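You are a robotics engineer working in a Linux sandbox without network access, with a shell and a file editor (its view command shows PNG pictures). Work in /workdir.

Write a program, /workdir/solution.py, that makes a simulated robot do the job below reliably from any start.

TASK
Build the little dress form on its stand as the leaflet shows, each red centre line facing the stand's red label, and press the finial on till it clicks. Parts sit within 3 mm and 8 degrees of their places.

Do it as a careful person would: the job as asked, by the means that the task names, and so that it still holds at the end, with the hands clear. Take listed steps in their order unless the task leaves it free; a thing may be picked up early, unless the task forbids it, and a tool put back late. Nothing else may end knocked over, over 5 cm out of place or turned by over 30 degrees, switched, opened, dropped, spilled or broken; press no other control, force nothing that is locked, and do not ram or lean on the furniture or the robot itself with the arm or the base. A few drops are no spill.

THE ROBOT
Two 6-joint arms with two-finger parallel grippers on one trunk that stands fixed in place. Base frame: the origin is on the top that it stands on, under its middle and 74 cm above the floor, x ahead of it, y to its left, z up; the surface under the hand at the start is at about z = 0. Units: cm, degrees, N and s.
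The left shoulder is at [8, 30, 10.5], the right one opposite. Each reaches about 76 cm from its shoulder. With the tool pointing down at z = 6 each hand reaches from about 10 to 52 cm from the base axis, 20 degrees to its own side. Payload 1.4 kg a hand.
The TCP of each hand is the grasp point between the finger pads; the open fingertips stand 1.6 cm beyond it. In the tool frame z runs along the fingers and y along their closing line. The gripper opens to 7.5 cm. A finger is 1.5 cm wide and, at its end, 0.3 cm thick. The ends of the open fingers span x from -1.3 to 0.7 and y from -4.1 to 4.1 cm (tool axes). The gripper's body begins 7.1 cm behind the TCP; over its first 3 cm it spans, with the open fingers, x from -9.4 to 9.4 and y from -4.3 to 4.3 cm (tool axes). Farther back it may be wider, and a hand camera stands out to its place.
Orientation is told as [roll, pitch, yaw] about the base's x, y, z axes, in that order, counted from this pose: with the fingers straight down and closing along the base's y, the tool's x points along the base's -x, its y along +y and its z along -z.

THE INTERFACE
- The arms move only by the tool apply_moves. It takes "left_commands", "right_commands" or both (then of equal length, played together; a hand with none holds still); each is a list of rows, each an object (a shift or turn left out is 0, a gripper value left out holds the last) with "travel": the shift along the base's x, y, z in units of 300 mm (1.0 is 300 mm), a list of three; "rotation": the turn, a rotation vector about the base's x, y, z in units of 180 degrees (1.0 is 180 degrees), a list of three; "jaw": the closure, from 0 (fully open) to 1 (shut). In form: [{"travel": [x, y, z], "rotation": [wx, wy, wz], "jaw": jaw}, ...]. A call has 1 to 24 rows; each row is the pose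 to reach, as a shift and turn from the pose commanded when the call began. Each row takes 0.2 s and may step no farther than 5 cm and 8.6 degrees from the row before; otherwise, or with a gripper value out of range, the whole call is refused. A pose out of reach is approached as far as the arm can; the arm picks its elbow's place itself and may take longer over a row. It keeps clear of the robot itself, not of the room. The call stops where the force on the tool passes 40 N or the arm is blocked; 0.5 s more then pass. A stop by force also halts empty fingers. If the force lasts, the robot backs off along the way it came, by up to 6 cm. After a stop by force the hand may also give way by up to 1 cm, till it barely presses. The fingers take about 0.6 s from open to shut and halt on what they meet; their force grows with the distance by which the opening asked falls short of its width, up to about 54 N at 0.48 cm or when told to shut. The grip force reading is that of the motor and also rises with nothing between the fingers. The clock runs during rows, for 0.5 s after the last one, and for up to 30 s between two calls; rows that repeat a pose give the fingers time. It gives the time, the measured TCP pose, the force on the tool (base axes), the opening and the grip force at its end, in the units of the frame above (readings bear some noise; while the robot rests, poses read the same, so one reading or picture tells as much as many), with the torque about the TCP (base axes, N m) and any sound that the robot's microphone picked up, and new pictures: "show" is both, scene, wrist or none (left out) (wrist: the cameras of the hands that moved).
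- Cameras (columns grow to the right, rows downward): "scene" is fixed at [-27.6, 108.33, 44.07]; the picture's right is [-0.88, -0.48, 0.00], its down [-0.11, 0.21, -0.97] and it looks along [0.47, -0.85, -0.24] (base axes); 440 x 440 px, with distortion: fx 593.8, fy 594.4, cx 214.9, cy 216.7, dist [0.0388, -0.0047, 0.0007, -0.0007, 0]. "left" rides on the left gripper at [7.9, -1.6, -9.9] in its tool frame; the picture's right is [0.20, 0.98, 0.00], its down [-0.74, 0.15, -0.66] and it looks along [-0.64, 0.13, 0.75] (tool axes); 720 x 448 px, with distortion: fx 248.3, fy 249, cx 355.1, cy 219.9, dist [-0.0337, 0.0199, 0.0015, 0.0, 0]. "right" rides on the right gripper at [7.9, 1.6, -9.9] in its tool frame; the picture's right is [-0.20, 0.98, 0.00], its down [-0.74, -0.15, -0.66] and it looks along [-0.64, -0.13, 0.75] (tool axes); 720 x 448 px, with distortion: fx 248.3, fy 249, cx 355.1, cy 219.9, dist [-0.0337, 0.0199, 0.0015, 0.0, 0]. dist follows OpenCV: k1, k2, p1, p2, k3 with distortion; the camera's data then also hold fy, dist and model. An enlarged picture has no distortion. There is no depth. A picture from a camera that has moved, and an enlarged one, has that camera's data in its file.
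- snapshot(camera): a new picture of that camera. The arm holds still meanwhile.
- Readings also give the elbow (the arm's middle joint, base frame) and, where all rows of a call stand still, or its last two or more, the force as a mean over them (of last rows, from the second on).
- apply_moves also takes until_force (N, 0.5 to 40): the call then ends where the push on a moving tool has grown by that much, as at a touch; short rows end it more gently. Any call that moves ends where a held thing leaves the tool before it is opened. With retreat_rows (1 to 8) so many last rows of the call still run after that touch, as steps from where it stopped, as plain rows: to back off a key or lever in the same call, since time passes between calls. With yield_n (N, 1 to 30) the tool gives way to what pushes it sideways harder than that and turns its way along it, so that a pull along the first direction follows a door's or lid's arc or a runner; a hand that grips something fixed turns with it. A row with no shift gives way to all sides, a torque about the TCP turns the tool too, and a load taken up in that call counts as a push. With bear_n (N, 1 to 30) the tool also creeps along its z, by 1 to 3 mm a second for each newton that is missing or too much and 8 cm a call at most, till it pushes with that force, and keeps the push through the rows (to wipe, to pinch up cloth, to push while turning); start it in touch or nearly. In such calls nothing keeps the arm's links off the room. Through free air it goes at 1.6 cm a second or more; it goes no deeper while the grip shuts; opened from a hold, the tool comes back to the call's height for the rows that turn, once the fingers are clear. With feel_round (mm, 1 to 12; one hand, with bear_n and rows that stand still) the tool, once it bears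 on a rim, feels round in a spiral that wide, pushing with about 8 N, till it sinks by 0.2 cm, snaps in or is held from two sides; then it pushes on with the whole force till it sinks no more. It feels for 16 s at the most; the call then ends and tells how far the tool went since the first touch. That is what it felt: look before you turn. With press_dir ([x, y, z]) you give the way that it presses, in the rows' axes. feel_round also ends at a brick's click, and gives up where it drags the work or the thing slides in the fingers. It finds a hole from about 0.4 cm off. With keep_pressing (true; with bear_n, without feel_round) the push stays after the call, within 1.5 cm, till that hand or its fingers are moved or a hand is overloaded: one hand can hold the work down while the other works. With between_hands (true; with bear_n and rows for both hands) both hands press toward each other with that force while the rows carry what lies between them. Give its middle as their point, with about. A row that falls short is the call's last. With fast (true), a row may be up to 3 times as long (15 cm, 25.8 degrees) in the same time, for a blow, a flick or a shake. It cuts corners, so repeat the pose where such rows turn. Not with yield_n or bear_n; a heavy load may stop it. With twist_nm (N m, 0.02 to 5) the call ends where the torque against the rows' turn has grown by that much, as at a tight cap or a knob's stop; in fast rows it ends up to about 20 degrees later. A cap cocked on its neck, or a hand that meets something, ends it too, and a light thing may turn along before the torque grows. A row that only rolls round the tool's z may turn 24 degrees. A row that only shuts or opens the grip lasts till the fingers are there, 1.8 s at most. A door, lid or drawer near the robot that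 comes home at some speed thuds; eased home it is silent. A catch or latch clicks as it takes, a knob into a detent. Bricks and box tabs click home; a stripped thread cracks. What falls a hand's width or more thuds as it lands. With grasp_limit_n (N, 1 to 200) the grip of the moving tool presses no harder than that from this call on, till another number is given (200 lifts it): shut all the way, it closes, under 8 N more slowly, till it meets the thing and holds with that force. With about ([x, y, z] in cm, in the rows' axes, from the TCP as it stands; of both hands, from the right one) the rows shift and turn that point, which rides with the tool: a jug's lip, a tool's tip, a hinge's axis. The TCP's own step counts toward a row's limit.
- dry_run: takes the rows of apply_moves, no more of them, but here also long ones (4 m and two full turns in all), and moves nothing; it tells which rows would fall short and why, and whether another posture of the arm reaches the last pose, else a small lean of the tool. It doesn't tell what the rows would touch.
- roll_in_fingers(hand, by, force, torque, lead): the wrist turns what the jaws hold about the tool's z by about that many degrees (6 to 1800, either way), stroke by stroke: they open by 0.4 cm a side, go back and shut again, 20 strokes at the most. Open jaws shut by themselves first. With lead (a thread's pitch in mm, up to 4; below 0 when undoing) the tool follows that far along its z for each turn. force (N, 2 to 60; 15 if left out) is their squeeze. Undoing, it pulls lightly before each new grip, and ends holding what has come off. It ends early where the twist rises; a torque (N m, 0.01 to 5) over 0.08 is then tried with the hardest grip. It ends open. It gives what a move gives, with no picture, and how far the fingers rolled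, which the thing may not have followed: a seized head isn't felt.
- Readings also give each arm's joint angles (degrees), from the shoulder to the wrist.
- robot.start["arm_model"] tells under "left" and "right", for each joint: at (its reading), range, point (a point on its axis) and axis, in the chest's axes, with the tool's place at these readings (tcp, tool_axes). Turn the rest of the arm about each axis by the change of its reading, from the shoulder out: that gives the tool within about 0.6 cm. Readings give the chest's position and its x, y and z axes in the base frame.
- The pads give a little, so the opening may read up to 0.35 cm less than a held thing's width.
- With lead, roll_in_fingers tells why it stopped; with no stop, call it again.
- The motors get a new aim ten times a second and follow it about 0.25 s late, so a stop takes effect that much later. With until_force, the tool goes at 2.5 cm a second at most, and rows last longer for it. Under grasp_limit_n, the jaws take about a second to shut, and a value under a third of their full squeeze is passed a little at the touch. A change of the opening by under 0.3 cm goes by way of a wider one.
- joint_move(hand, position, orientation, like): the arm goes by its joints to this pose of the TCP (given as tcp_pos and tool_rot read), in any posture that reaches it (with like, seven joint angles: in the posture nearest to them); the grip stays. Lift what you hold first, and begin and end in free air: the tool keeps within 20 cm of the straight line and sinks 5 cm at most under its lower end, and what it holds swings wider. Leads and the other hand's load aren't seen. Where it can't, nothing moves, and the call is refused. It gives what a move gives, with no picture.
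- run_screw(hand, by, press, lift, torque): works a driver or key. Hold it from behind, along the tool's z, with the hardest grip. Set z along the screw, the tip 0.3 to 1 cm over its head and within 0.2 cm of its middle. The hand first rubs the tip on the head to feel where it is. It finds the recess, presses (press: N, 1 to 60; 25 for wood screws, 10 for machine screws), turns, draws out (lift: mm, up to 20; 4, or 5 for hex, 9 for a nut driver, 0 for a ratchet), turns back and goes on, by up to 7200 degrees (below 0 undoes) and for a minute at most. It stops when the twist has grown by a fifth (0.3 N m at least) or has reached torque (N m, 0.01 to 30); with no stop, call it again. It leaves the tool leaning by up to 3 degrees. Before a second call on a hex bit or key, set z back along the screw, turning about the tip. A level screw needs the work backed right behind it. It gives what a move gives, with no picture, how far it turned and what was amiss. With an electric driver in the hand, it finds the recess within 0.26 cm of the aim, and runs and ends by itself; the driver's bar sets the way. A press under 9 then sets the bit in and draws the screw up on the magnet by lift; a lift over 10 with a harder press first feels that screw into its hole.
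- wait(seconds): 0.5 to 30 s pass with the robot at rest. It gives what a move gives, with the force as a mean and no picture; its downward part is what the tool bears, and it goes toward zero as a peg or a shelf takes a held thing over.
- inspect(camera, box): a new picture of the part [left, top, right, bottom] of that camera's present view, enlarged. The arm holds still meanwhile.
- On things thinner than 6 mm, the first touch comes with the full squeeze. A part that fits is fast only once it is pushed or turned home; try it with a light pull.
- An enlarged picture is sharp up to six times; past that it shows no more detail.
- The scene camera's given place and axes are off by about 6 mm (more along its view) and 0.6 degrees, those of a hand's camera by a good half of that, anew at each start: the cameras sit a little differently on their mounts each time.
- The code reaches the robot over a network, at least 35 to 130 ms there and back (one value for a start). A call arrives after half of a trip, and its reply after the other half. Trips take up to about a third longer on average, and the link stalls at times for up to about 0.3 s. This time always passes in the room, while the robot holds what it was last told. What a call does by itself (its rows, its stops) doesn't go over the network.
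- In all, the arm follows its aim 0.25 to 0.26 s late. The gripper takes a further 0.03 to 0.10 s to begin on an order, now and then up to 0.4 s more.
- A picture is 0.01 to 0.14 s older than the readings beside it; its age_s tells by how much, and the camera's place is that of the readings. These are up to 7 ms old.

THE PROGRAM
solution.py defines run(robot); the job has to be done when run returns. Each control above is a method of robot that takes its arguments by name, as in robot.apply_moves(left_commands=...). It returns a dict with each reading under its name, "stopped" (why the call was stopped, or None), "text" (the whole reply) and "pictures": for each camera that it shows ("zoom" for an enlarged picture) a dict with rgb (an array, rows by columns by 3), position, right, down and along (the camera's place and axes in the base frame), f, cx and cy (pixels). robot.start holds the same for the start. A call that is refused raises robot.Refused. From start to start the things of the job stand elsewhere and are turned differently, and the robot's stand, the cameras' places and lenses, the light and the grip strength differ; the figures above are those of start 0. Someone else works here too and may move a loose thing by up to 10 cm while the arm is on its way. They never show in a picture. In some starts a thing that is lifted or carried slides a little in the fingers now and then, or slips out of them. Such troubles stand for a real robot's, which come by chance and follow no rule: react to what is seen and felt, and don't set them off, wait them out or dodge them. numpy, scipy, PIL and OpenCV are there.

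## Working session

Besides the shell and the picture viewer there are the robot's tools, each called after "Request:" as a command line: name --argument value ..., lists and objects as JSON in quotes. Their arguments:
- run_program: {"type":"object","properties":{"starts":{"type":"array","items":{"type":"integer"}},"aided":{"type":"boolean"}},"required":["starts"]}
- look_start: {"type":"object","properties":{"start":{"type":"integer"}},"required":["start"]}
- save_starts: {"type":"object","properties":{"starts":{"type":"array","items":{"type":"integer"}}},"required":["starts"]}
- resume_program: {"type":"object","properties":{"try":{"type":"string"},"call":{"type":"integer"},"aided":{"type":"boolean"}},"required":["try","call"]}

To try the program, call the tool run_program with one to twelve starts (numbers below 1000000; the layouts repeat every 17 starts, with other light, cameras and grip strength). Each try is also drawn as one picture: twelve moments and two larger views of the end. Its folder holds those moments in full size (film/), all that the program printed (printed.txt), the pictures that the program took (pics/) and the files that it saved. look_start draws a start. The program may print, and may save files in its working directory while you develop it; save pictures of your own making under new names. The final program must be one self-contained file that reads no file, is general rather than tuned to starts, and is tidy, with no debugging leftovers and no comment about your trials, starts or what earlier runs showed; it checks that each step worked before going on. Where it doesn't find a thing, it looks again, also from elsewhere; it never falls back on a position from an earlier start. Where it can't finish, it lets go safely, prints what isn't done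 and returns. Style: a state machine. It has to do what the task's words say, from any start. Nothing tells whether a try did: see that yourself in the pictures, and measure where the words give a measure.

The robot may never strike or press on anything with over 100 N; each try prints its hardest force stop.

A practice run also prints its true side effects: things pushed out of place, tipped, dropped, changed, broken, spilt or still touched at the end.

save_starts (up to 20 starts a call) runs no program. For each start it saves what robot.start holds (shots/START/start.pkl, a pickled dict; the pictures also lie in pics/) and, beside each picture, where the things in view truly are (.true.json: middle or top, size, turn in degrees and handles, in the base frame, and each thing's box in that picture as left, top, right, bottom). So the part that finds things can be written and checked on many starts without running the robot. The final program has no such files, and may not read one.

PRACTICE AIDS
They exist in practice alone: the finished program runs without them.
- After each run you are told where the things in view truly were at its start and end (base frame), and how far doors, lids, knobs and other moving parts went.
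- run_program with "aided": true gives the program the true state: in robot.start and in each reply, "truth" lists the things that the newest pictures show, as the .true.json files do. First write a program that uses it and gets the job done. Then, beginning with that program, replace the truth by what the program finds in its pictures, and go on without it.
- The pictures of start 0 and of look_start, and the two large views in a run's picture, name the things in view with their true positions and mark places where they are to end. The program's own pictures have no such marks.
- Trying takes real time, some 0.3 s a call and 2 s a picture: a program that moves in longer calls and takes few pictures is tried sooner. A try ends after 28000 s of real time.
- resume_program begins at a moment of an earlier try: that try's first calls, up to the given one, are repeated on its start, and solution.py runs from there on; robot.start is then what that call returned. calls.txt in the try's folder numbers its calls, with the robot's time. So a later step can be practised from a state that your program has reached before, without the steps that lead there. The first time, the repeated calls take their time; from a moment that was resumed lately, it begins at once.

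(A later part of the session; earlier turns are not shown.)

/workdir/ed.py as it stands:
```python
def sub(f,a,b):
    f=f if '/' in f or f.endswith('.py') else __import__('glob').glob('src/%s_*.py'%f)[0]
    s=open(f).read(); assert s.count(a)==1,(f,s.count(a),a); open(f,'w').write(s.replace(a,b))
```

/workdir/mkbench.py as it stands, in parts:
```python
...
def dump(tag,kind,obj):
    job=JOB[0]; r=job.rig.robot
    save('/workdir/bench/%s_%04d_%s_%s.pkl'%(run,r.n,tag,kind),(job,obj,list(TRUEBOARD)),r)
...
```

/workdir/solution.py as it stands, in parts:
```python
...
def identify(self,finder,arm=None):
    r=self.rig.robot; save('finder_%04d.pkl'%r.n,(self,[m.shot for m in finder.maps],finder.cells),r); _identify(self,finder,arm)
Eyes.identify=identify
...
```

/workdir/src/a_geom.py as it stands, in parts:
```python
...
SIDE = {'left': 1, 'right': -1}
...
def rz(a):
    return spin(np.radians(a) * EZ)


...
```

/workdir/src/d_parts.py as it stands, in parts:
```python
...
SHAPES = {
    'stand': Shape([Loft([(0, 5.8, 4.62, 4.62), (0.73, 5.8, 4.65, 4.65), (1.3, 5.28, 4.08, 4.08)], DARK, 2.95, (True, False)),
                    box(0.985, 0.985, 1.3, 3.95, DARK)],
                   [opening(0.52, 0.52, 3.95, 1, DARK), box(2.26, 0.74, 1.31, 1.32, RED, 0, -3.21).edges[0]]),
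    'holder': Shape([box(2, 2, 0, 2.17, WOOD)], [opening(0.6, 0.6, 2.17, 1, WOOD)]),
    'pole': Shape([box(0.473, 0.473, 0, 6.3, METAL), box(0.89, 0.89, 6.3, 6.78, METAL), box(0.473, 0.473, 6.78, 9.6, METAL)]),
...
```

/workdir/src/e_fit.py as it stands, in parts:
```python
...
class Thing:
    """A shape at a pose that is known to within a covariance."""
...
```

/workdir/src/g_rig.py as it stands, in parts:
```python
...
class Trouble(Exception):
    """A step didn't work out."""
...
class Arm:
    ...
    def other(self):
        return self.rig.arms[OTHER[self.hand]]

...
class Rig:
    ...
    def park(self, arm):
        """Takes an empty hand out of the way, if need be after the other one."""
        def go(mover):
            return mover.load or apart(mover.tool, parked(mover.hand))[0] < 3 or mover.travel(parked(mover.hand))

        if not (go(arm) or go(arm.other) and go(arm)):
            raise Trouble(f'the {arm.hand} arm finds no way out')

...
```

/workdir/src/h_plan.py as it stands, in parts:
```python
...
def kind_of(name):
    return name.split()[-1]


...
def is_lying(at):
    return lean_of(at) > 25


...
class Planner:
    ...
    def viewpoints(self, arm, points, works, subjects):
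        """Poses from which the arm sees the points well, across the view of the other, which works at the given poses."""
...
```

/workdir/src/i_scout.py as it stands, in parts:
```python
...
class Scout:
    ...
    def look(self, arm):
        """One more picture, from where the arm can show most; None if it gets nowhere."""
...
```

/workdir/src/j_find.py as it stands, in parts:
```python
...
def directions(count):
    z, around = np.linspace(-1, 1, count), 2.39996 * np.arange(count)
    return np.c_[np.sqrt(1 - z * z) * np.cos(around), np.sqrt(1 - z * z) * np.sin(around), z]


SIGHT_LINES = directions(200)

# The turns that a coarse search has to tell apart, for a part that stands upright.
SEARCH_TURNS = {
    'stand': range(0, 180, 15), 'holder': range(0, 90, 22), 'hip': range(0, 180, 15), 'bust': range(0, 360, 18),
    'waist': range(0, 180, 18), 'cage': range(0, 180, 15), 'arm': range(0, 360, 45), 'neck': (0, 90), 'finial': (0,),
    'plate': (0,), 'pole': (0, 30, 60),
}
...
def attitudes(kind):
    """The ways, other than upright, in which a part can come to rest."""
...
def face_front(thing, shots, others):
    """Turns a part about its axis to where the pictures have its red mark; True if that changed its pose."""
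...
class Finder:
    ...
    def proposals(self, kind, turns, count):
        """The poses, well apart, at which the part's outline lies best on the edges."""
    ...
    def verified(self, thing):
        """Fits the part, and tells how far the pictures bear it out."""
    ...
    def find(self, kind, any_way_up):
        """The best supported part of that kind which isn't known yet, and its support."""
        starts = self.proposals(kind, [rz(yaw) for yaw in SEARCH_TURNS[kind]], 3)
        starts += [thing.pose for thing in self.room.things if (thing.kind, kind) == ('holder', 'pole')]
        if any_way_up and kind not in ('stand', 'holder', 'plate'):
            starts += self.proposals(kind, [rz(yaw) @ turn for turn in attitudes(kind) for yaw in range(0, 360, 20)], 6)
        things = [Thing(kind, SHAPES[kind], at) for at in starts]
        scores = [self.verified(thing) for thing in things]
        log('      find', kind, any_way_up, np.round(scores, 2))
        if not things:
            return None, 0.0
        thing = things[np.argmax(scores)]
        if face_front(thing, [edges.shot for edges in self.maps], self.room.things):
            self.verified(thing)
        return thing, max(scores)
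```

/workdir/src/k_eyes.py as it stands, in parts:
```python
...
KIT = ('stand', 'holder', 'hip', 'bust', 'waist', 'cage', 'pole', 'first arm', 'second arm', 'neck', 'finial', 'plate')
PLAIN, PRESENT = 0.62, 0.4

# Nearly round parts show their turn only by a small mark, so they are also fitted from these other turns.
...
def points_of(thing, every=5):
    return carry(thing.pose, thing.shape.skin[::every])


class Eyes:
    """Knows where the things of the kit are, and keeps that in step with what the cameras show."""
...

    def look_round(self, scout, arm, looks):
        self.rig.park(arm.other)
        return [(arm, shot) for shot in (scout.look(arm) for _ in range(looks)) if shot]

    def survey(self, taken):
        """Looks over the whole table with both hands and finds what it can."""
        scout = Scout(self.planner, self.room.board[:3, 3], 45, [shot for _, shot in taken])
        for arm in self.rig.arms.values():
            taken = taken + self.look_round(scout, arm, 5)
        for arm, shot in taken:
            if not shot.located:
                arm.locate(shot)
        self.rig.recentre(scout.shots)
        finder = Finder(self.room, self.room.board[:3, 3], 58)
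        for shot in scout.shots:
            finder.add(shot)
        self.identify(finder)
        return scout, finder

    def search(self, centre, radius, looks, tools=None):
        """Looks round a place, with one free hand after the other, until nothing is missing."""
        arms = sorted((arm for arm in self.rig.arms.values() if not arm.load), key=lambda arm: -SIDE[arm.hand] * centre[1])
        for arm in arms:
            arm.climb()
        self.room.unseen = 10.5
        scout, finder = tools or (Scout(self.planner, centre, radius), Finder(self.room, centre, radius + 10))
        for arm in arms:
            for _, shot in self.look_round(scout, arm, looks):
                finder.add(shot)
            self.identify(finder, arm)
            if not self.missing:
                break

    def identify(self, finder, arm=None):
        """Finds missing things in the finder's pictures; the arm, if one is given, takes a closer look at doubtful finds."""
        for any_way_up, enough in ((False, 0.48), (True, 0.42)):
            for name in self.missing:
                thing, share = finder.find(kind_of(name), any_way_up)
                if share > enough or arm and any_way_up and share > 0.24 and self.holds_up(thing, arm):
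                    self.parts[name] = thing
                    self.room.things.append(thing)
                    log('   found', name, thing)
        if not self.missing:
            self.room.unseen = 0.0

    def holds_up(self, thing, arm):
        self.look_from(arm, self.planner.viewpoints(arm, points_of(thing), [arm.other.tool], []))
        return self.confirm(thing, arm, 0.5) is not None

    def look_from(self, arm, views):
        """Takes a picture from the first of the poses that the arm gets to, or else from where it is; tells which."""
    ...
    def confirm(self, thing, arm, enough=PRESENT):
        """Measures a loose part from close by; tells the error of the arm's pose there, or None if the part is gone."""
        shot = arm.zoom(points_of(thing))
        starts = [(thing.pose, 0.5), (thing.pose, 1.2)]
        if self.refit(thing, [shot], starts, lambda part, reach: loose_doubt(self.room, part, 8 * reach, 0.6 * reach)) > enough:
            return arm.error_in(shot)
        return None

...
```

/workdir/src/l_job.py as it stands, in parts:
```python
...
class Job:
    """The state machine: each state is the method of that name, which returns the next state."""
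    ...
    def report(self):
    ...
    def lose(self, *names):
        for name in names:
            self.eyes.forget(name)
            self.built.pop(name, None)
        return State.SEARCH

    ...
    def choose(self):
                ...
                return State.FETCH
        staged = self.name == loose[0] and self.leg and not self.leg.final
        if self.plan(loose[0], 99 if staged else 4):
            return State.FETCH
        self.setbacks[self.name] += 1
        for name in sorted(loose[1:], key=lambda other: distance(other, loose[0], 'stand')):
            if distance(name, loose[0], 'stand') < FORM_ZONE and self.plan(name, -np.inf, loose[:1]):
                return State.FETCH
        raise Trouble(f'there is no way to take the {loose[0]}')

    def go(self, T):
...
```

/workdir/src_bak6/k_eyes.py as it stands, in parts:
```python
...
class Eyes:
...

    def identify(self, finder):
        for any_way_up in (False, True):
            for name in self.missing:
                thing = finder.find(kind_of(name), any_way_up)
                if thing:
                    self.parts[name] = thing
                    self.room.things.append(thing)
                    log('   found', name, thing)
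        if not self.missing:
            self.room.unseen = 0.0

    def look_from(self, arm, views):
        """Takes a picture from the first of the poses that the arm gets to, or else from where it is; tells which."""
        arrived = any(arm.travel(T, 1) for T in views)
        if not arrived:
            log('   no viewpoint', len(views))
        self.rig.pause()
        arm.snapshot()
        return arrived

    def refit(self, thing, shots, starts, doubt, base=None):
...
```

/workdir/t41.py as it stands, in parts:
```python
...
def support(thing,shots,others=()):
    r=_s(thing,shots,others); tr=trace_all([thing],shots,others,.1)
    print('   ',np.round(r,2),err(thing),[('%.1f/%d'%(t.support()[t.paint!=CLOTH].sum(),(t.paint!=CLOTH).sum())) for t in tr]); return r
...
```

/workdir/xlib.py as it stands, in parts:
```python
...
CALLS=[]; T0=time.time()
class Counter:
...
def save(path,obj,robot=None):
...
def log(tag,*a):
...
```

```bash
cd /workdir; ls runs | tail -20; ls runs/029_start215 | head -50; head -70 runs/029_start215/printed.txt | cut -c1-200; cat t45.py
```

```text
025_start34
025_start35
025_start42
025_start43
026_start42
026_start53
026_start55
026_start58
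026_start66
026_start67
027_start42
028_start42
029_start200
029_start201
029_start207
029_start209
029_start210
029_start214
029_start215
029_start216
calls.pkl
calls.txt
film
film.png
finder_0039.pkl
finder_0051.pkl
fit_0055_hip.jpg
fit_0059_bust.jpg
fit_0063_arm.jpg
fit_0068_arm.jpg
fit_0077_arm.jpg
fit_0084_arm.jpg
fit_0089_finial.jpg
fit_0100_finial.jpg
fit_0107_finial.jpg
pics
printed.txt
solution.py
start.pkl
state_0063_CHOOSE.pkl
state_0084_CHOOSE.pkl
state_0107_CHOOSE.pkl
state_0107_RECOVER.pkl
state_0108_CHOOSE.pkl
state_0108_RECOVER.pkl
state_0109_CHOOSE.pkl
state_0109_RECOVER.pkl
state_0110_CHOOSE.pkl
state_0110_RECOVER.pkl
state_0111_CHOOSE.pkl
state_0111_RECOVER.pkl
state_0112_CHOOSE.pkl
state_0112_RECOVER.pkl
state_0113_CHOOSE.pkl
state_0113_RECOVER.pkl
state_0114_CHOOSE.pkl
state_0114_RECOVER.pkl
state_0115_CHOOSE.pkl
== SURVEY None call 0 clock 0.0 real 0 cpu 1
      find stand False [0.56 0.17 0.16]
   found stand stand [31.72  8.02  0.65] yaw -90.2 lean 0.4 TRUE d[0.03 0.03 0.03] yaw -90 tilt 0 (own yaw -91)
      find holder False [0.57 0.57 0.14]
   found holder holder [45.7  21.    0.61] yaw -0.8 lean 0.7
      find hip False [0.41 0.09 0.08]
      find bust False [0.36 0.33 0.17]
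      find waist False [0.58 0.49 0.13]
   found waist waist [33.5  24.34  0.57] yaw -10.3 lean 1.0 TRUE d[ 0.04 -0.07 -0.03] yaw -11 tilt 0 (own yaw -11)
      find cage False [0.48 0.23 0.21]
      find pole False [0.41 0.41 0.17 0.41]
      find arm False [0.4  0.37 0.46]
      find arm False [0.4  0.37 0.46]
      find neck False [0.47 0.46 0.15]
      find finial False [0.76 0.   0.  ]
   found finial finial [38.58 17.29  0.69] yaw -7.3 lean 0.1 TRUE d[ 0.01 -0.04  0.1 ] yaw 35 tilt 0 (own yaw -8)
      find plate False [0.71 0.38 0.31]
   found plate plate [ 35.64 -12.16   0.57] yaw 1.0 lean 0.9
      find hip True [0.41 0.09 0.07 0.18 0.21 0.17 0.09 0.17 0.15]
      find bust True [0.36 0.33 0.17 0.15 0.16 0.15 0.14 0.14 0.15]
      find cage True [0.48 0.23 0.21 0.38 0.38 0.38 0.19 0.22 0.21]
   found cage cage [38.88 33.41  0.66] yaw 24.9 lean 0.3 TRUE d[-0.02 -0.02  0.06] yaw 25 tilt 0 (own yaw 25)
      find pole True [0.41 0.41 0.   0.41 0.3  0.48 0.53 0.32 0.31 0.41]
   found pole pole [55.58 29.43  0.35] yaw -40.9 lean 85.4 TRUE d[ 9.31  3.56 -4.52] yaw -90 tilt 0 (own yaw -41)
      find arm True [0.4  0.37 0.46 0.19 0.16 0.29 0.24 0.1  0.15]
   found first arm arm [18.22  6.2   0.54] yaw 28.5 lean 0.7 TRUE d[ 0.03 -0.05 -0.06] yaw 32 tilt 0 (own yaw 28)
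      find arm True [0.37 0.28 0.36 0.19 0.16 0.29 0.24 0.1  0.15]
      find neck True [0.47 0.47 0.16 0.18 0.14 0.17 0.15 0.15 0.15]
   found neck neck [16.27 -1.75  0.38] yaw -120.9 lean 15.9 TRUE d[-0.01  0.02 -0.06] yaw -124 tilt 18 (own yaw -121)
      find hip False [0.41 0.17 0.16]
      find bust False [0.39 0.34 0.16]
      find arm False [0.38 0.34 0.29]
      find hip True [0.41 0.17 0.16 0.17 0.22 0.17 0.14 0.2  0.16]
      refit 0.72 #55 hip [ 48.22 -12.35   0.54] yaw 121.1 lean 0.4 TRUE d[ 0.16 -0.1  -0.06] yaw 121 tilt 0 (own yaw 121)
   found hip hip [ 48.22 -12.35   0.54] yaw 121.1 lean 0.4 TRUE d[ 0.16 -0.1  -0.06] yaw 121 tilt 0 (own yaw 121)
      find bust True [0.39 0.34 0.16 0.14 0.15 0.15 0.11 0.15 0.13]
      refit 0.75 #59 bust [47.19 12.71  0.56] yaw -76.0 lean 0.4 TRUE d[ 0.16  0.03 -0.04] yaw -77 tilt 0 (own yaw -76)
   found bust bust [47.19 12.71  0.56] yaw -76.0 lean 0.4 TRUE d[ 0.16  0.03 -0.04] yaw -77 tilt 0 (own yaw -76)
      find arm True [0.38 0.3  0.28 0.18 0.25 0.2  0.21 0.15 0.05]
      refit 0.83 #63 arm [49.24  1.33  0.6 ] yaw 102.6 lean 0.4 TRUE d[ 0.06 -0.06 -0.  ] yaw 103 tilt 0 (own yaw 102)
   found second arm arm [49.24  1.33  0.6 ] yaw 102.6 lean 0.4 TRUE d[ 0.06 -0.06 -0.  ] yaw 103 tilt 0 (own yaw 102)
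== CHOOSE None call 63 clock 189.9 real 529 cpu 178
   plan second arm -inf left grip yaw 0 tilt 5 w 2.7 stage [21.61 27.95  0.6 ] yaw 60.0 lean 0.0
== FETCH second arm call 63 clock 189.9 real 531 cpu 179
      round plate 0.72
      round neck 0.94
      round second arm 0.92
      refit 0.90 #68 arm [18.26  6.42  0.51] yaw 32.0 lean 0.2 TRUE d[ 0.07  0.12 -0.09] yaw 32 tilt 0 (own yaw 32)
   at [ 0.02 -0.02 -0.04] [ 0.1 -0.4 -0.2]
   gap 2.41 2.7011543194931753
== SET_DOWN second arm call 73 clock 206.2 real 552 cpu 180
      round waist 0.93
      round finial 0.88
      round cage 0.76
      refit 0.95 #77 arm [21.72 28.14  6.9 ] yaw 60.1 lean 1.2 TRUE d[ 0.07  0.12 -0.1 ] yaw 60 tilt 1 (own yaw 60)
   slid 0.27 0.8
   down [ 0.01 -0.11 -0.03] [0.2 0.4 0.9]
      refit 0.87 #84 arm [21.65 27.83  0.55] yaw 60.0 lean 0.1 TRUE d[ 0.06  0.08 -0.05] yaw 59 tilt 0 (own yaw 60)
== CHOOSE second arm call 84 clock 220.5 real 577 cpu 181
   plan finial -inf left grip yaw -45 tilt 15 w 2.3 stage [21.78 -7.05  0.6 ] yaw -20.0 lean 0.0
== FETCH finial call 84 clock 220.5 real 578 cpu 183
      round stand 0.86
      round finial 0.88
      round pole 0.69
      refit 0.93 #89 finial [38.58 17.34  0.64] yaw -7.3 lean 0.1 TRUE d[0.02 0.01 0.05] yaw 35 tilt 0 (own yaw -8)
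   at [ 0.   -0.04 -0.11] [ 0.3 -0.2 -0.5]
   gap 2.09 2.3078157578531058
== SET_DOWN finial call 96 clock 238.5 real 596 cpu 183
      round plate 0.77
      round first arm 0.91
# overlays of the true parts in the finder's best views: t45.py RUN FINDERFILE kinds
exec(open('/workdir/fake.py').read())
exec(open('xlib.py').read()); PICS=False
run,f=sys.argv[1:3]
eyes,shots,cells=load(f'runs/{run}/{f}.pkl',Fake(0)); job=load(sorted(glob.glob(f'runs/{run}/state_*'))[0],Fake(0))
fd=Finder(eyes.room,eyes.room.board[:3,3],58)
for s in shots: fd.add(s)
rows=[]
for name in sys.argv[3:]:
    name=name.replace('_',' ')
    t=job.parts['holder'].moved(job.parts['holder'].pose) if name=='pole' else job.parts[name]
    t=Thing(kind_of(name),SHAPES[kind_of(name)],t.pose)
    print(name,fd.verified(t)); row=[]
    for s in fd.views(t):
        c=s.project(t.middle); r=int(1.25*t.shape.radius*s.lens.f[0]/np.linalg.norm(s.eye-t.middle))+4; k=300/(2*r)
        im=cv2.warpAffine(np.ascontiguousarray(s.lens.rgb[...,::-1]),np.array([[k,0,150-k*c[0]],[0,k,150-k*c[1]]]),(300,300),flags=cv2.INTER_CUBIC)
        v=0
        for tr in trace_all([t],[s],fd.room.things,0.1):
            v=tr.support().mean()
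            for u,x in list(zip(s.project(tr.P),tr.support()))[::3]: cv2.circle(im,tuple((150+k*(u-c)).astype(int).tolist()),1,(0,255,0) if x>.4 else (255,0,255),-1)
        cv2.putText(im,'%.2f d%.0f %s'%(v,np.linalg.norm(s.eye-t.middle),'L' if s.located else '-'),(3,14),0,.5,(0,0,255),1); row.append(im)
    rows.append(np.hstack(row+[np.zeros((300,300,3),'u1')]*(6-len(row))))
cv2.imwrite('v/a.jpg',np.vstack(rows))
```

View /workdir/v/a.jpg

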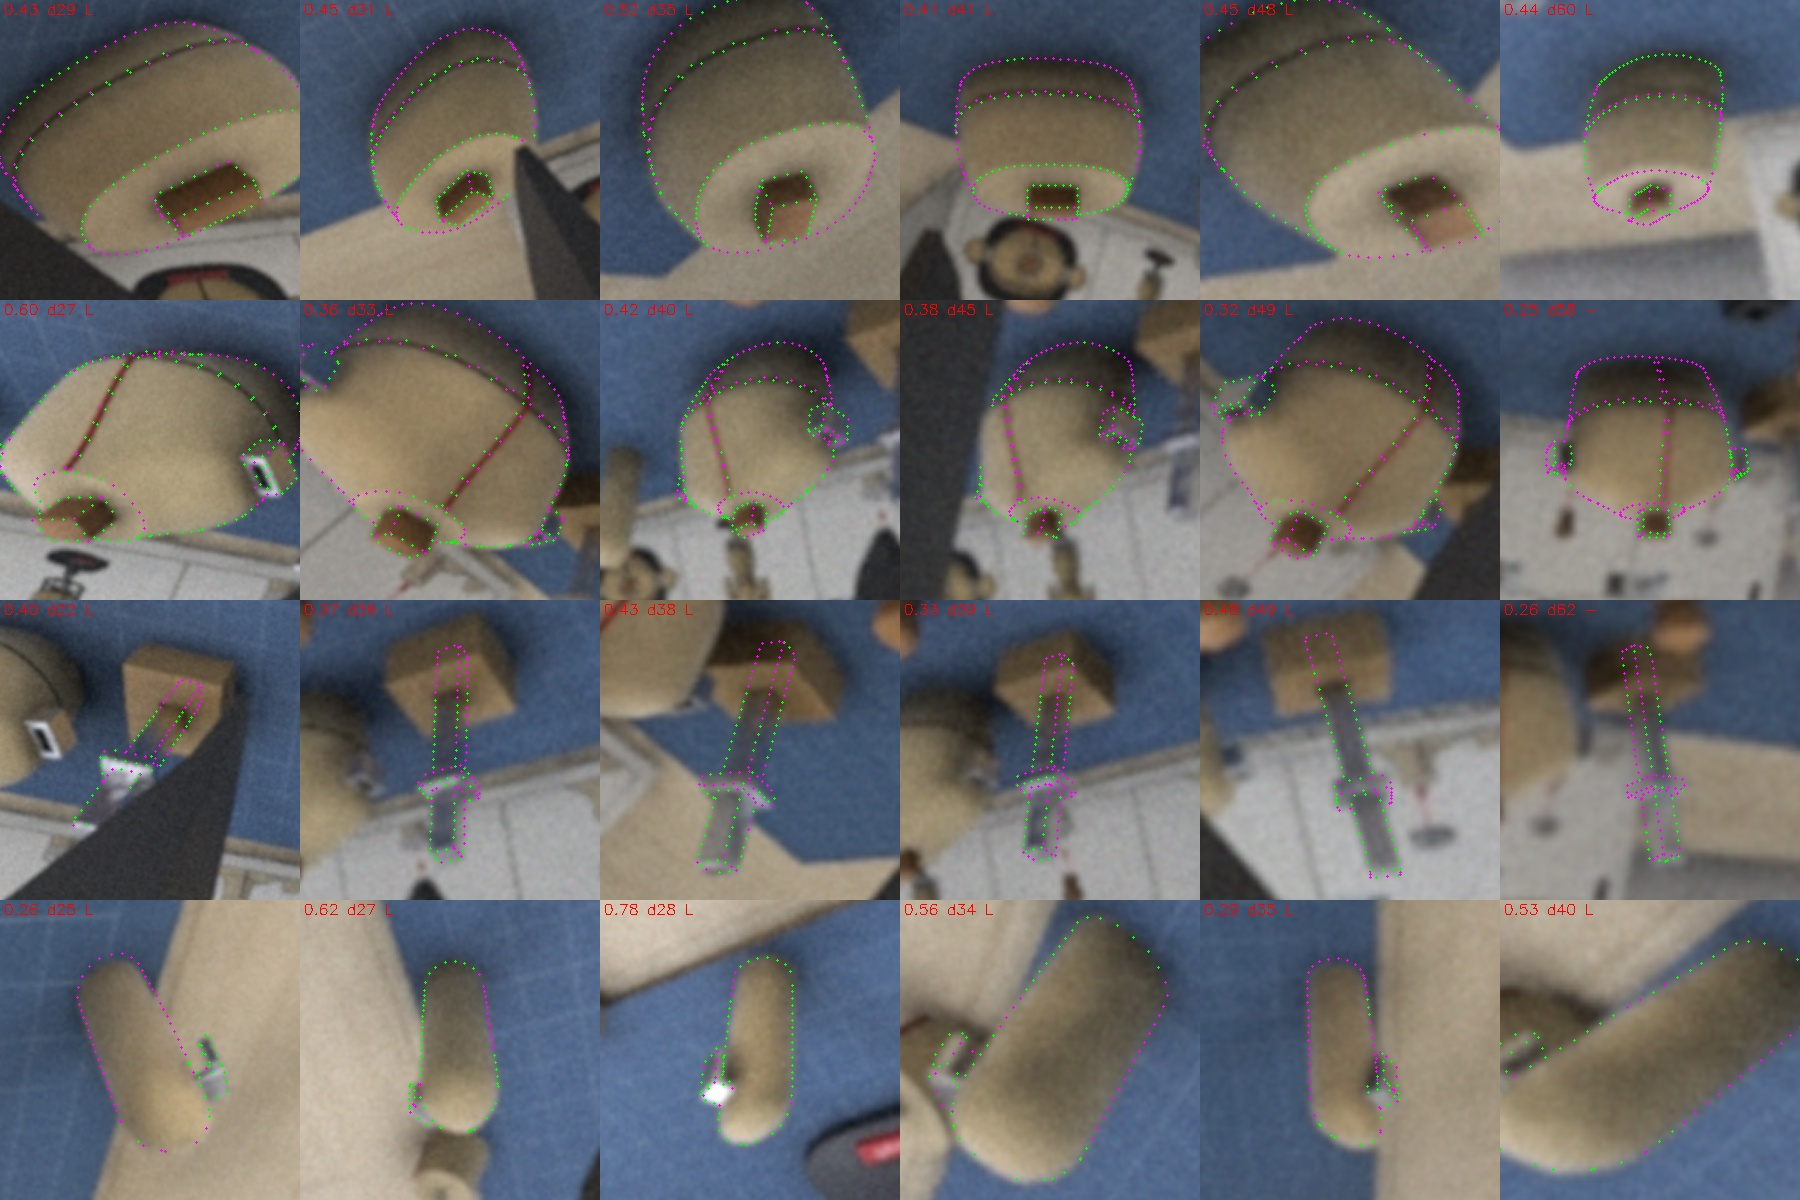

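```bash
cd /workdir; cat src/f_room.py | sed -n 1,198p
```

```text
# ---------------------------------------------------------------- keeping clear of things

TRAVEL_MARGIN = 1.6
WORK_MARGIN = 0.4
OVER_PARTS = 8.8
LEVERS = np.array([60.0, 60, 50, 30, 25, 14])
MAST = np.array([[0, 0, 2.5, 5.6], [0, 0, 8.5, 4.4]] + [[-0.36 * h, 0, 11 + h, 2.4] for h in range(0, 60, 3)])


def link_balls(joints):
    """Spheres that cover an arm from its foot to the wrist."""
    shoulder, elbow, wrist, knuckle, motor = joints
    centres = [np.linspace(shoulder * [1, 1, 0.4], shoulder, 2), np.linspace(shoulder, elbow, 8)[1:],
               np.linspace(elbow, wrist, 8)[1:], [knuckle, motor]]
    return np.c_[np.concatenate(centres), [5.5] * 2 + [5.2] + [5] * 6 + [5] * 2 + [3.8] * 5 + [4.2] * 2]


def foot_gap(hand, P):
    """How far points are from the space that the robot keeps clear round an arm's foot plate and turret."""
    local = np.abs(P - TURRET * [1, SIDE[hand], 0])
    beyond = local - [2.7, 10.1, 4.2]
    plate = np.linalg.norm(beyond.clip(0), axis=1) + beyond.max(1).clip(None, 0) - 1
    return np.minimum(plate, np.maximum(np.hypot(local[:, 0], local[:, 1]) - 6.15, local[:, 2] - 8.9))


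class Posture:
    """An arm at some joint angles, with its load, as an obstacle."""

    def __init__(self, hand, q, gap, load=None):
        T, joints = forward(hand, q)
        self.balls = link_balls(joints)
        self.things = [Thing('gripper', gripper_shape(hand, round(gap, 1)), T)] + ([load.moved(T @ load.pose)] if load else [])


def cruising(hand, q, gap, load):
    """Joint angles that lift the hand and its load straight up over all loose parts, leaning it no more than needed."""
    T = forward(hand, q)[0]
    skin = gripper_shape(hand, round(gap, 1)).skin[::3]
    if load is not None:
        skin = np.r_[skin, carry(load.pose, load.shape.skin[::3])]
    for lean in range(0, 60, 5):
        leaning = pose(T[:3, 3], rz(-SIDE[hand] * q[0]) @ ry(-lean) @ rz(SIDE[hand] * q[0]) @ T[:3, :3])
        rise = OVER_PARTS + TRAVEL_MARGIN + 0.6 - carry(leaning, skin)[:, 2].min()
        if rise < 0.3 and lean == 0:
            break
        raised = joints_for(hand, shifted(leaning, rise * EZ))
        if joint_room(raised) > 5:
            return raised
    return q


def backing_off(q, room):
    """Steps out of a tight place, each in the direction that gains most room."""
    steps = np.degrees(np.diag(1.6 / LEVERS))
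    for _ in range(4):
        if room(q) > TRAVEL_MARGIN + 1:
            return
        slope = np.array([room(q + 0.3 * step) - room(q - 0.3 * step) for step in steps])
        q = np.clip(q + unit(slope) @ steps, JOINT_LOW + 3, JOINT_HIGH - 3)
        yield q


def drawn_in(q):
    """The arm drawn back towards its foot, by halves and in full."""
    back = np.r_[min(q[0], 55), -22, 96, 66, 90, q[5]]
    return [(q + back) / 2, back]


def way_is_free(a, b, margins, room):
    """Whether the straight way in joint space keeps the margin, or near its ends what room there is."""
    length = np.linalg.norm(np.radians(b - a) * LEVERS)
    done = 0.0
    while done < length:
        margin = min(TRAVEL_MARGIN, margins[0] + 0.1 * done, margins[1] + 0.1 * (length - done))
        spare = room(a + (b - a) * done / length) - margin
        if spare < 0:
            return False
        done += np.clip(spare, 0.8, 3.0)
    return True


class Room:
    """The board, the things on the table, how high those may be that aren't found yet, and where the arms stand."""

    def __init__(self):
        self.board = None
        self.things = []
        self.unseen = 11.0
        self.arms = {}
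        self.random = np.random.default_rng(1)

    def inside_board(self, P):
        """How far within the board's border the points lie."""
        return (BOARD_HALF - np.abs((P - self.board[:3, 3]) @ self.board[:3, :2])).min(-1)

    def floor(self, P):
        return np.where(self.inside_board(P) > -0.15, BOARD_TOP, 0.0)

    def leaflet_gap(self, P):
        """Distance to the slope of the leaflet that stands behind the board."""
        behind = (P - self.board[:3, 3]) @ self.board[:3, 0] - BOARD_HALF[0] - 1.0
        return np.maximum(0.9 * (0.45 * P[:, 2] - behind), P[:, 2] - 28)

    def table_cells(self, centre, radius, step):
        """A grid of places round the centre at which a part could stand."""
        steps = np.arange(-radius, radius + 0.01, step)
        cells = np.array(list(itertools.product(centre[0] + steps, centre[1] + steps, [0])))
        cells[:, 2] = self.floor(cells)
        feet = cdist(cells[:, :2], TURRET[:2] * [[0, 0], [1, 1], [1, -1]]).min(1)
        free = (feet > 6) & (cells[:, 0] > -10) & (np.abs(cells[:, 1]) < 60) & (self.leaflet_gap(cells) > 0.5)
        return cells[free & (np.linalg.norm(cells[:, :2] - centre[:2], axis=1) <= radius)]

    def clearance(self, hand, q, gap, load=None, above=0.0, ignore=(), other=None, enough=4.0):
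        """The least room around an arm at joint angles q and around its load, which are to stay above a height."""
        own = Posture(hand, q, gap, load)
        balls, movers = own.balls, own.things
        skins = [carry(mover.pose, mover.shape.skin[::3]) for mover in movers]
        gaps = [(skin[:, 2] - self.floor(skin)).min() + spare for skin, spare in zip(skins, (0.35, 0.5))]
        gaps += [(balls[2:, 2] - balls[2:, 3]).min() - 1, (balls[-2, :3] - balls[1, :3]) @ rz(-SIDE[hand] * q[0])[:, 0] - 2]
        skin = np.concatenate(skins)
        gaps += [skin[:, 2].min() - max(above, self.unseen) + 0.5, self.leaflet_gap(skin).min() - 0.3,
                 (self.leaflet_gap(balls[:, :3]) - balls[:, 3]).min() - 1]
        other = other or self.arms[OTHER[hand]]
        fixed = np.r_[MAST, other.balls + [0, 0, 0, 2]]
        near = np.r_[fixed, balls[1:7] - [0, 0, 0, 1.6]]
        gaps += [(cdist(skin, near[:, :3]) - near[:, 3]).min() - 0.4, foot_gap(hand, skins[0]).min() - 0.1,
                 (cdist(balls[2:, :3], fixed[:, :3]) - balls[2:, 3:] - fixed[:, 3]).min()]
        for thing in [*self.things, *other.things]:
            if min(gaps) < 0:
                break
            if thing in ignore:
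                continue
            middle, spare = thing.middle, 2.0 * (thing in other.things)
            close = np.linalg.norm(balls[:, :3] - middle, axis=1) - balls[:, 3] < thing.shape.radius + enough
            close[:2] = False
            near = [m for m in movers if np.linalg.norm(m.middle - middle) < m.shape.radius + thing.shape.radius + enough]
            if close.any() or near:
                points = carry(thing.pose, thing.shape.skin)
                gaps += [mover.gap(points).min() - spare for mover in near]
                gaps += [(cdist(points[::3], balls[close, :3]) - balls[close, 3]).min() - 0.5 - spare] if close.any() else []
        return min(gaps)

    def route(self, hand, start, goal, gap, load=None, effort=3):
        """Joint waypoints from start to goal, where possible higher than any loose part; None if there is no way."""
        if np.isnan(goal).any() or self.clearance(hand, goal, gap, load) < 0:
            return None
        stops = [start, cruising(hand, start, gap, load), cruising(hand, goal, gap, load), goal]
        if apart(forward(hand, start)[0], forward(hand, goal)[0])[0] > 5:
            ways = [self.search(hand, a, b, lambda q: self.clearance(hand, q, gap, load, above), load, min(effort, tries))
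                    for a, b, above, tries in zip(stops, stops[1:], (0, OVER_PARTS, 0), (0, 2, 0))]
            if all(ways):
                return [start] + [q for way in ways for q in way[1:]]
        return self.search(hand, start, goal, lambda q: self.clearance(hand, q, gap, load), load, effort)

    def search(self, hand, start, goal, room, load, effort):
        """A lazy roadmap search in joint space."""
        def lean(q):
            return 0 if load is None else lean_of(forward(hand, q)[0] @ load.pose)

        nodes, margins = [start, goal], [min(TRAVEL_MARGIN, room(q) - 0.25) for q in (start, goal)]
        if margins[1] < -0.25:
            return None
        most_lean = max(lean(start), lean(goal)) + 50
        known = {}
        for size in (0, 25, 60, 120)[:effort + 1]:
            if size == 25:
                ways_out = [q for end in (start, goal) for q in [*backing_off(end, room), *drawn_in(end)]]
                nodes += [q for q in ways_out if room(q) > 0.3 and lean(q) < most_lean]
                margins += [min(TRAVEL_MARGIN, room(q) - 0.25) for q in nodes[2:]]
            for _ in range(12 * size):
                if len(nodes) >= size:
                    break
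                q = start + (goal - start) * np.clip(self.random.uniform(-0.3, 1.3), 0, 1)
                scatter = self.random.normal(size=6) * [12, 12, 12, 10, 6, 6] + [0, -14, 0, 0, 0, 0]
                q = q + scatter * self.random.uniform(0.3, 1 + size / 80)
                q = np.clip(q, JOINT_LOW + 8, np.minimum(JOINT_HIGH - 8, [150, 90, 160, 90, 170, 110]))
                if q[2] > 40 and lean(q) < most_lean and room(q) > TRAVEL_MARGIN + 0.5:
                    nodes.append(q)
                    margins.append(TRAVEL_MARGIN)
            cost = cdist(*[np.array(nodes) * [1, 1, 1, 0.6, 0.5, 0.3]] * 2) + 6
            for _ in range(1 + 3 * size):
                for (i, j), free in known.items():
                    cost[i, j] = cost[j, i] = cost[i, j] * free
                before = dijkstra(cost, indices=1, return_predecessors=True)[1]
                if before[0] < 0:
                    break
                path = [0]
                while path[-1] != 1:
                    path.append(before[path[-1]])
                for i, j in zip(path, path[1:]):
                    if (i, j) not in known:
                        known[i, j] = way_is_free(nodes[i], nodes[j], (margins[i], margins[j]), room)
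                    if not known[i, j]:
                        break
                else:
                    return [nodes[i] for i in path]
        return None
```

```bash
cd /workdir; cat src/g_rig.py; cat ed.py res.sh
```

```text
# ---------------------------------------------------------------- driving the robot

FULL_GAP = 7.5


class Trouble(Exception):
    """A step didn't work out."""


def parked(hand):
    return pose([22, SIDE[hand] * 47, 24], aim(SIDE[hand] * 20, 30))


def between(A, B, step):
    """Poses along the straight line from A to B."""
    distance, angle = apart(B, A)
    count = int(max(distance / step, angle / (2.4 * step))) + 1
    return [nudged(A, difference(B, A) * i / count) for i in range(count + 1)]


class Arm:
    """One arm with its hand and camera. Poses given to it are true poses, not motor readings."""

    def __init__(self, rig, hand):
        self.rig, self.hand, self.room = rig, hand, rig.room
        picture = rig.robot.start['pictures'][hand]
        self.model = ArmModel(hand, inverse(self.reading) @ stated_pose(picture))
        self.cast = self.colour_cast(Lens(picture))
        self.load = self.anchor = None

    @property
    def other(self):
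        return self.rig.arms[OTHER[self.hand]]

    @property
    def reading(self):
        turn = Rotation.from_euler('xyz', self.rig.readings[self.hand + '_tool_rot'], degrees=True)
        return pose(self.rig.readings[self.hand + '_tcp_pos'], turn.as_matrix() @ FINGERS_DOWN)

    @property
    def motors(self):
        return joints_for(self.hand, self.reading, 9)

    @property
    def gap(self):
        return self.rig.readings[self.hand + '_finger_gap']

    @property
    def force(self):
        return np.array(self.rig.readings[self.hand + '_force'])

    @property
    def tool(self):
        return self.model.tool(self.motors)

    def carried(self):
        return self.load.moved(self.tool @ self.load.pose)

    def has_dropped(self):
        return self.load is not None and self.gap < 0.3

    def posture(self, T):
        return Posture(self.hand, joints_for(self.hand, T, 9), self.gap, self.load)

    def can_reach(self, T, spare=3.0):
        return joint_room(joints_for(self.hand, T)) > -6 and joint_room(self.model.joints(T)) > spare

    def reading_for(self, T):
        q = self.model.joints(T)
        if np.isnan(q).any():
            raise Trouble('a pose is out of reach')
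        return forward(self.hand, q)[0]

    def call(self, rows, **options):
        reply = self.rig.note(self.rig.robot.apply_moves(**{self.hand + '_commands': rows}, **options))
        return reply.get('stopped')

    def play(self, poses, **options):
        """Runs the motors through the poses, the first being the present one; tells why it stopped short."""
        for first in range(0, len(poses) - 1, 24):
            steps = [difference(T, poses[first]) for T in poses[first + 1:first + 25]]
            rows = [{'travel': (d[3:] / 30).tolist(), 'rotation': (d[:3] / np.pi).tolist()} for d in steps]
            stopped = self.call(rows, **options)
            if stopped:
                return stopped
        return None

    def slide(self, T, step=1.5, **options):
        return self.play(between(self.reading, self.reading_for(T), step), **options)

    def settle(self, T, tolerance, **options):
        """Closes in on a nearby pose until the readings agree with it."""
        for _ in range(3):
            distance, angle = apart(self.tool, T)
            if distance < tolerance and angle < 8 * tolerance or self.slide(T, 0.5, **options) or self.force[2] > 8:
                return

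    def raise_by(self, height):
        if height > 0.2 and self.can_reach(lifted(self.tool, height), 0):
            self.slide(lifted(self.tool, height), 0.6)

    def follow(self, waypoints):
        """Goes along joint waypoints at an even pace, with a soft start and end."""
        fine = [forward(self.hand, a + (b - a) * t)[0] for a, b in zip(waypoints, waypoints[1:])
                for t in np.linspace(0, 1, int(np.abs(b - a).max() / 0.7) + 2)[1:]]
        steps = [apart(a, b) for a, b in zip(fine, fine[1:])]
        length = np.cumsum([0] + [max(distance, angle / 1.9) for distance, angle in steps])
        pace, marks = 2.6 if self.load else 3.3, [0.0]
        while marks[-1] < length[-1]:
            marks.append(marks[-1] + min(pace, 0.8 + 0.6 * marks[-1], 0.6 + 0.4 * (length[-1] - marks[-1])))
        poses = [self.reading]
        for i in np.minimum(np.searchsorted(length, marks[1:] or [0]), len(fine) - 1):
            poses += between(poses[-1], self.reading_for(fine[i]), 3.5)[1:]
        return self.play(poses)

    def travel(self, T, effort=3):
        """Goes round everything to the pose; False where there is no way."""
        self.rig.update_room()
        start, goal = joints_for(self.hand, self.tool, 9), joints_for(self.hand, T)
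        waypoints = self.room.route(self.hand, start, goal, self.gap, self.load, effort)
        if waypoints is None:
            return False
        stopped = self.follow(waypoints)
        if stopped or apart(self.tool, T)[0] > 2.5:
            raise Trouble(f'the {self.hand} arm was held up on its way ({stopped})')
        return True

    def climb(self):
        """Goes up over all loose parts."""
        return self.travel(forward(self.hand, cruising(self.hand, joints_for(self.hand, self.tool, 9), self.gap, self.load))[0], 1)

    def open_to(self, gap, **options):
        self.call([{'jaw': float(np.clip(1 - gap / FULL_GAP, 0, 1))}] * 3, **options)

    def screen(self, own):
        return Thing('gripper', gripper_shape(self.hand, round(self.gap, 1), 0.12, not own), self.tool)

    def shot_of(self, lens, at, doubt):
        links = [arm.posture(arm.tool).balls for arm in (self, self.other)]
        screens = [self.other.screen(False), Balls(np.concatenate([MAST, links[0][:9], links[1]]))]
        shot = Shot(lens, at, doubt, self.screen(True).moved(inverse(self.model.eye)), screens)
        shot.motors = self.motors
        return shot

    def colour_cast(self, lens):
        """How the camera tints the neutral grey of the fingers."""
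        points = Shape(finger_blocks(self.gap, FINGER[1:4], -0.25)).skin
        tones = np.median(sample(lens.tones(2.0), lens.pixels(carry(inverse(self.model.mount), points))), 0)
        return tones - tones.mean()

    def find_fingers(self, lens):
        """Measures where the camera truly sits, from the outline of the fingers."""
        fingers = Thing('fingers', Shape(finger_blocks(self.gap, FINGER[:3])), np.eye(4), spread(0.01, 0.001))
        shot = Shot(lens, self.model.mount, spread(0.35, 0.35))
        fit([fingers], [shot], reaches=(1.2, 0.6, 0.3, 0.15))
        if support(fingers, [shot])[0] > 0.45:
            self.model.eye = shot.pose
            return True
        return False

    def snapshot(self, picture=None):
        """A whole picture, which is also the anchor for enlarged ones."""
        picture = picture or self.rig.note(self.rig.robot.snapshot(camera=self.hand))['pictures'][self.hand]
        shot = self.shot_of(Lens(picture, self.cast), self.model.camera(self.motors), self.model.doubt(self.motors))
        if self.room.board is not None:
            self.locate(shot)
        self.anchor = copy.copy(shot)
        return shot

    def locate(self, shot):
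        """Places the camera of a whole picture; where that shows the grid, it also improves the calibration."""
        at, doubt = self.model.camera(shot.motors), self.model.doubt(shot.motors)
        located = locate_on_board(shot.lens, at, doubt, self.room.board)
        if located:
            self.model.learn(shot.motors, *located)
            gain = doubt @ np.linalg.inv(doubt + located[1])
            at, doubt = nudged(at, gain @ difference(located[0], at)), doubt - gain @ doubt + spread(0.03, 0.01)
        shot.pose, shot.doubt, shot.located = at, doubt, bool(located)

    def camera(self):
        """The camera's present pose and its covariance, carried on from the last picture where that is near."""
        q, anchor = self.motors, self.anchor
        away = np.abs(q - anchor.motors).max()
        if away > 8:
            return self.model.camera(q), self.model.doubt(q)
        return (nudged(self.model.camera(q), difference(anchor.pose, self.model.camera(anchor.motors))),
                anchor.doubt + spread(min(0.1, 0.3 * away), min(0.045, 0.15 * away)))

    def error_in(self, shot):
        """What takes a pose as this camera's picture has it to the pose as the arm's readings would have it."""
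        return self.tool @ self.model.eye @ inverse(shot.pose)

    def zoom(self, points):
        """An enlarged picture that takes in the points."""
        lens = self.anchor.lens
        uv = np.clip(lens.pixels(carry(inverse(self.camera()[0]), points)), 0, lens.size)
        half = lens.size / 2 * np.clip(((uv.max(0) - uv.min(0) + 16) / lens.size).max(), 1 / 6, 0.9)
        centre = np.clip((uv.max(0) + uv.min(0)) / 2, half, lens.size - half)
        corners = [int(v) for v in (*(centre - half), *(centre + half))]
        picture = self.rig.note(self.rig.robot.inspect(camera=self.hand, box=corners))['pictures']['zoom']
        return self.shot_of(Lens(picture, self.cast), *self.camera())


class Rig:
    """The robot with its latest readings."""

    def __init__(self, robot):
        self.robot = robot
        self.readings = dict(robot.start)
        self.heard = ''
        self.room = Room()
        self.arms = {hand: Arm(self, hand) for hand in HANDS}

    @property
    def holder(self):
        return next((arm for arm in self.arms.values() if arm.load), None)

    def note(self, reply):
        self.readings.update(reply)
        self.heard += f" {reply.get('heard') or ''}".rstrip()
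        if any(arm.has_dropped() for arm in self.arms.values()):
            raise Trouble('the part has left the fingers')
        return reply

    def pause(self, seconds=0.5):
        self.note(self.robot.wait(seconds=seconds))

    def update_room(self):
        for hand, arm in self.arms.items():
            self.room.arms[hand] = arm.posture(arm.tool)

    def park(self, arm):
        """Takes an empty hand out of the way, if need be after the other one."""
        def go(mover):
            return mover.load or apart(mover.tool, parked(mover.hand))[0] < 3 or mover.travel(parked(mover.hand))

        if not (go(arm) or go(arm.other) and go(arm)):
            raise Trouble(f'the {arm.hand} arm finds no way out')

    def recentre(self, shots):
        """Moves the board, and all that was measured on it, so that the fingers are on the whole where they are read."""
        pairs = [(arm.model.tool(q), forward(arm.hand, q)[0]) for arm in self.arms.values() for q, *_ in arm.model.sightings]
        true, read = (np.array(poses)[:, :2, 3] @ [1, 1j] for poses in zip(*pairs))
        turn = np.angle(np.vdot(true - true.mean(), read - read.mean()))
        shift = read.mean() - true.mean() * np.exp(1j * turn)
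        T = pose([shift.real, shift.imag, 0], spin(turn * EZ))
        self.room.board = T @ self.room.board
        for arm in self.arms.values():
            arm.model.rebase(T)
        for shot in [*shots, *(arm.anchor for arm in self.arms.values())]:
            shot.pose = T @ shot.pose
def sub(f,a,b):
    f=f if '/' in f or f.endswith('.py') else __import__('glob').glob('src/%s_*.py'%f)[0]
    s=open(f).read(); assert s.count(a)==1,(f,s.count(a),a); open(f,'w').write(s.replace(a,b))
#!/bin/bash
# res.sh state.pkl : solution.py that goes on from a saved state
cat > /tmp/e_res.py <<F
def run(robot):
    path='/workdir/$1'; n,state=os.path.basename(path)[6:-4].split('_',1)
    robot=Counter(robot,int(n)); job=load(path,robot); job.rig.readings.update(robot.start)
    $2
    try: job.run(State[state])
    finally: pickle.dump(CALLS,open('calls.pkl','wb'))
F
./mk.sh /tmp/e_res.py
```

```bash
cd /workdir; cp -r src src_bak7; cat > /tmp/p.py <<'F'
from ed import sub
sub('j','''        """The best supported part of that kind which isn't known yet, and its support."""
        starts = self.proposals(kind, [rz(yaw) for yaw in SEARCH_TURNS[kind]], 3)
        starts += [thing.pose for thing in self.room.things if (thing.kind, kind) == ('holder', 'pole')]
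        if any_way_up and kind not in ('stand', 'holder', 'plate'):
            starts += self.proposals(kind, [rz(yaw) @ turn for turn in attitudes(kind) for yaw in range(0, 360, 20)], 6)
        things = [Thing(kind, SHAPES[kind], at) for at in starts]
        scores = [self.verified(thing) for thing in things]
        log('      find', kind, any_way_up, np.round(scores, 2))
        if not things:
            return None, 0.0
        thing = things[np.argmax(scores)]
        if face_front(thing, [edges.shot for edges in self.maps], self.room.things):
            self.verified(thing)
        return thing, max(scores)
''','''        """Yields what could be a part of that kind and isn't known yet, with its support: the likeliest first, none twice."""
        starts = self.proposals(kind, [rz(yaw) for yaw in SEARCH_TURNS[kind]], 3)
        starts += [thing.pose for thing in self.room.things if (thing.kind, kind) == ('holder', 'pole')]
        if any_way_up and kind not in ('stand', 'holder', 'plate'):
            starts += self.proposals(kind, [rz(yaw) @ turn for turn in attitudes(kind) for yaw in range(0, 360, 20)], 6)
        finds = [(thing, self.verified(thing)) for thing in (Thing(kind, SHAPES[kind], at) for at in starts)]
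        log('      find', kind, any_way_up, np.round([share for _, share in finds], 2))
        offered = []
        for thing, share in sorted(finds, key=lambda find: 0.12 * is_lying(find[0].pose) - find[1]):
            if share > FAINT and all(np.linalg.norm(thing.middle - place) > 2 for place in offered):
                offered.append(thing.middle)
                if face_front(thing, [edges.shot for edges in self.maps], self.room.things):
                    self.verified(thing)
                yield thing, share
''')
sub('j','''SIGHT_LINES = directions(200)
''','''SIGHT_LINES = directions(200)

# The share of its outline that pictures must bear out for a part to be worth a look, there, surely there, or plain to see.
FAINT, PRESENT, SURE, PLAIN = 0.24, 0.4, 0.5, 0.62
''')
sub('k','''PLAIN, PRESENT = 0.62, 0.4
''','')
sub('k','''            self.identify(finder, arm)
''','''            self.identify(finder)
''')
sub('k','''    def identify(self, finder, arm=None):
        """Finds missing things in the finder's pictures; the arm, if one is given, takes a closer look at doubtful finds."""
        for any_way_up, enough in ((False, 0.48), (True, 0.42)):
            for name in self.missing:
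                thing, share = finder.find(kind_of(name), any_way_up)
                if share > enough or arm and any_way_up and share > 0.24 and self.holds_up(thing, arm):
                    self.parts[name] = thing
                    self.room.things.append(thing)
                    log('   found', name, thing)
        if not self.missing:
            self.room.unseen = 0.0

    def holds_up(self, thing, arm):
        self.look_from(arm, self.planner.viewpoints(arm, points_of(thing), [arm.other.tool], []))
        return self.confirm(thing, arm, 0.5) is not None
''','''    def identify(self, finder):
        """Finds missing things in the finder's pictures: first those that surely stand there, then others by a closer look."""
        for thorough in (False, True):
            for name in self.missing:
                for thing, share in itertools.islice(finder.find(kind_of(name), thorough), 3 if thorough else 1):
                    if self.holds_up(thing) if thorough else share > SURE:
                        self.parts[name] = thing
                        self.room.things.append(thing)
                        log('   found', name, thing)
                        break
        if not self.missing:
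            self.room.unseen = 0.0

    def holds_up(self, thing):
        """Whether an enlarged picture from close by bears a find out."""
        arm = self.free_arms(thing.middle)[0]
        self.rig.park(arm.other)
        self.look_from(arm, self.planner.viewpoints(arm, points_of(thing), [arm.other.tool], []))
        return self.confirm(thing, arm, SURE) is not None
''')
sub('k','''        arms = sorted((arm for arm in self.rig.arms.values() if not arm.load), key=lambda arm: -SIDE[arm.hand] * centre[1])
        for arm in arms:
''','''        arms = self.free_arms(centre)
        for arm in arms:
''')
sub('k','''    def look_round(self, scout, arm, looks):
''','''    def free_arms(self, place):
        """The arms that hold nothing, the one on that side first."""
        return sorted((arm for arm in self.rig.arms.values() if not arm.load), key=lambda arm: -SIDE[arm.hand] * place[1])

    def look_round(self, scout, arm, looks):
''')
sub('l','''        raise Trouble(f'there is no way to take the {loose[0]}')
''','''        self.lose(loose[0])
        raise Trouble(f'there is no way to take the {loose[0]}')
''')
F
PYTHONPATH=. python /tmp/p.py
cat > e7.py <<'F'
_identify=Eyes.identify
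def identify(self,finder):
    r=self.rig.robot; save('finder_%04d.pkl'%r.n,(self,[m.shot for m in finder.maps],finder.cells),r); _identify(self,finder)
Eyes.identify=identify
def run(robot):
    robot=Counter(robot); pickle.dump(robot.start,open('start.pkl','wb')); job=Job(robot)
    import contextlib
    try:
        with open('log.txt','w',buffering=1) as f, contextlib.redirect_stdout(f): job.run()
    finally:
        pickle.dump(CALLS,open('calls.pkl','wb'))
    job.report()
F
cat > brief.sh <<'F'
#!/bin/bash
f=$1/log.txt; [ -f $f ] || f=$1/printed.txt
grep -E "found|plan |TROUBLE|stopped|extra|check |SEARCH|no viewpoint|Not done|built|Traceback|Error|== (RECOVER|WITHDRAW)" $f | cut -c1-${2:-175}
F
for s in 200 209 210 216; do echo "#### $s"; grep -E "TROUBLE|stopped|extra|== SEARCH|no viewpoint|Not done|built|Traceback|Error|== (RECOVER|WITHDRAW)" runs/029_start$s/printed.txt | cut -c1-170; done
```

```text
#### 200
   [646] extra {'heard': 'thud', 'stopped in row 18 (right hand)': 'the held thing left the tool; the commanded pose is now the measured one'}
   [646] stopped: stopped in row 18 (right hand): the held thing left the tool; the commanded pose is now the measured one
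TROUBLE Trouble('the part has left the fingers')
== RECOVER plate call 646 clock 921.1 real 1653 cpu 167
== SEARCH plate call 647 clock 922.9 real 1655 cpu 167
   [675] extra {'heard': 'thud', 'stopped in row 18 (right hand)': 'the held thing left the tool; the commanded pose is now the measured one'}
   [675] stopped: stopped in row 18 (right hand): the held thing left the tool; the commanded pose is now the measured one
TROUBLE Trouble('the part has left the fingers')
== RECOVER plate call 675 clock 982.4 real 1748 cpu 185
== SEARCH plate call 675 clock 982.4 real 1748 cpu 185
   [772] extra {'heard': 'snap'}
== WITHDRAW finial call 788 clock 1130.1 real 2006 cpu 204
The form is built and the finial has clicked.
#### 209
== SEARCH first arm call 408 clock 608.9 real 1064 cpu 119
   [727] extra {'heard': 'snap'}
== WITHDRAW finial call 743 clock 1099.6 real 1873 cpu 190
The form is built and the finial has clicked.
#### 210
== SEARCH plate call 497 clock 736.6 real 1368 cpu 148
   [622] extra {'heard': 'snap'}
== WITHDRAW finial call 638 clock 944.1 real 1715 cpu 176
The form is built and the finial has clicked.
#### 216
== SEARCH pole call 87 clock 205.0 real 431 cpu 75
== SEARCH first arm call 379 clock 568.3 real 1019 cpu 110
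   [646] extra {'right hand out of reach, approached as far as the arm can': "row 1 (row 1: the arm would meet the robot's body; short by 0.5 cm and 0.0 degrees)"}
   [647] extra {'right hand out of reach, approached as far as the arm can': "row 1 (row 1: the arm would meet the robot's body; short by 0.4 cm and 0.0 degrees)"}
   [648] extra {'right hand out of reach, approached as far as the arm can': "row 1 (row 1: the arm would meet the robot's body; short by 0.5 cm and 0.0 degrees)"}
   [649] extra {'right hand out of reach, approached as far as the arm can': "row 1 (row 1: the arm would meet the robot's body; short by 0.5 cm and 0.0 degrees)"}
TROUBLE Trouble('the fingers missed the finial')
== RECOVER finial call 650 clock 984.8 real 1709 cpu 186
   [689] extra {'heard': 'snap'}
== WITHDRAW finial call 705 clock 1059.4 real 1847 cpu 196
The form is built and the finial has clicked.
```

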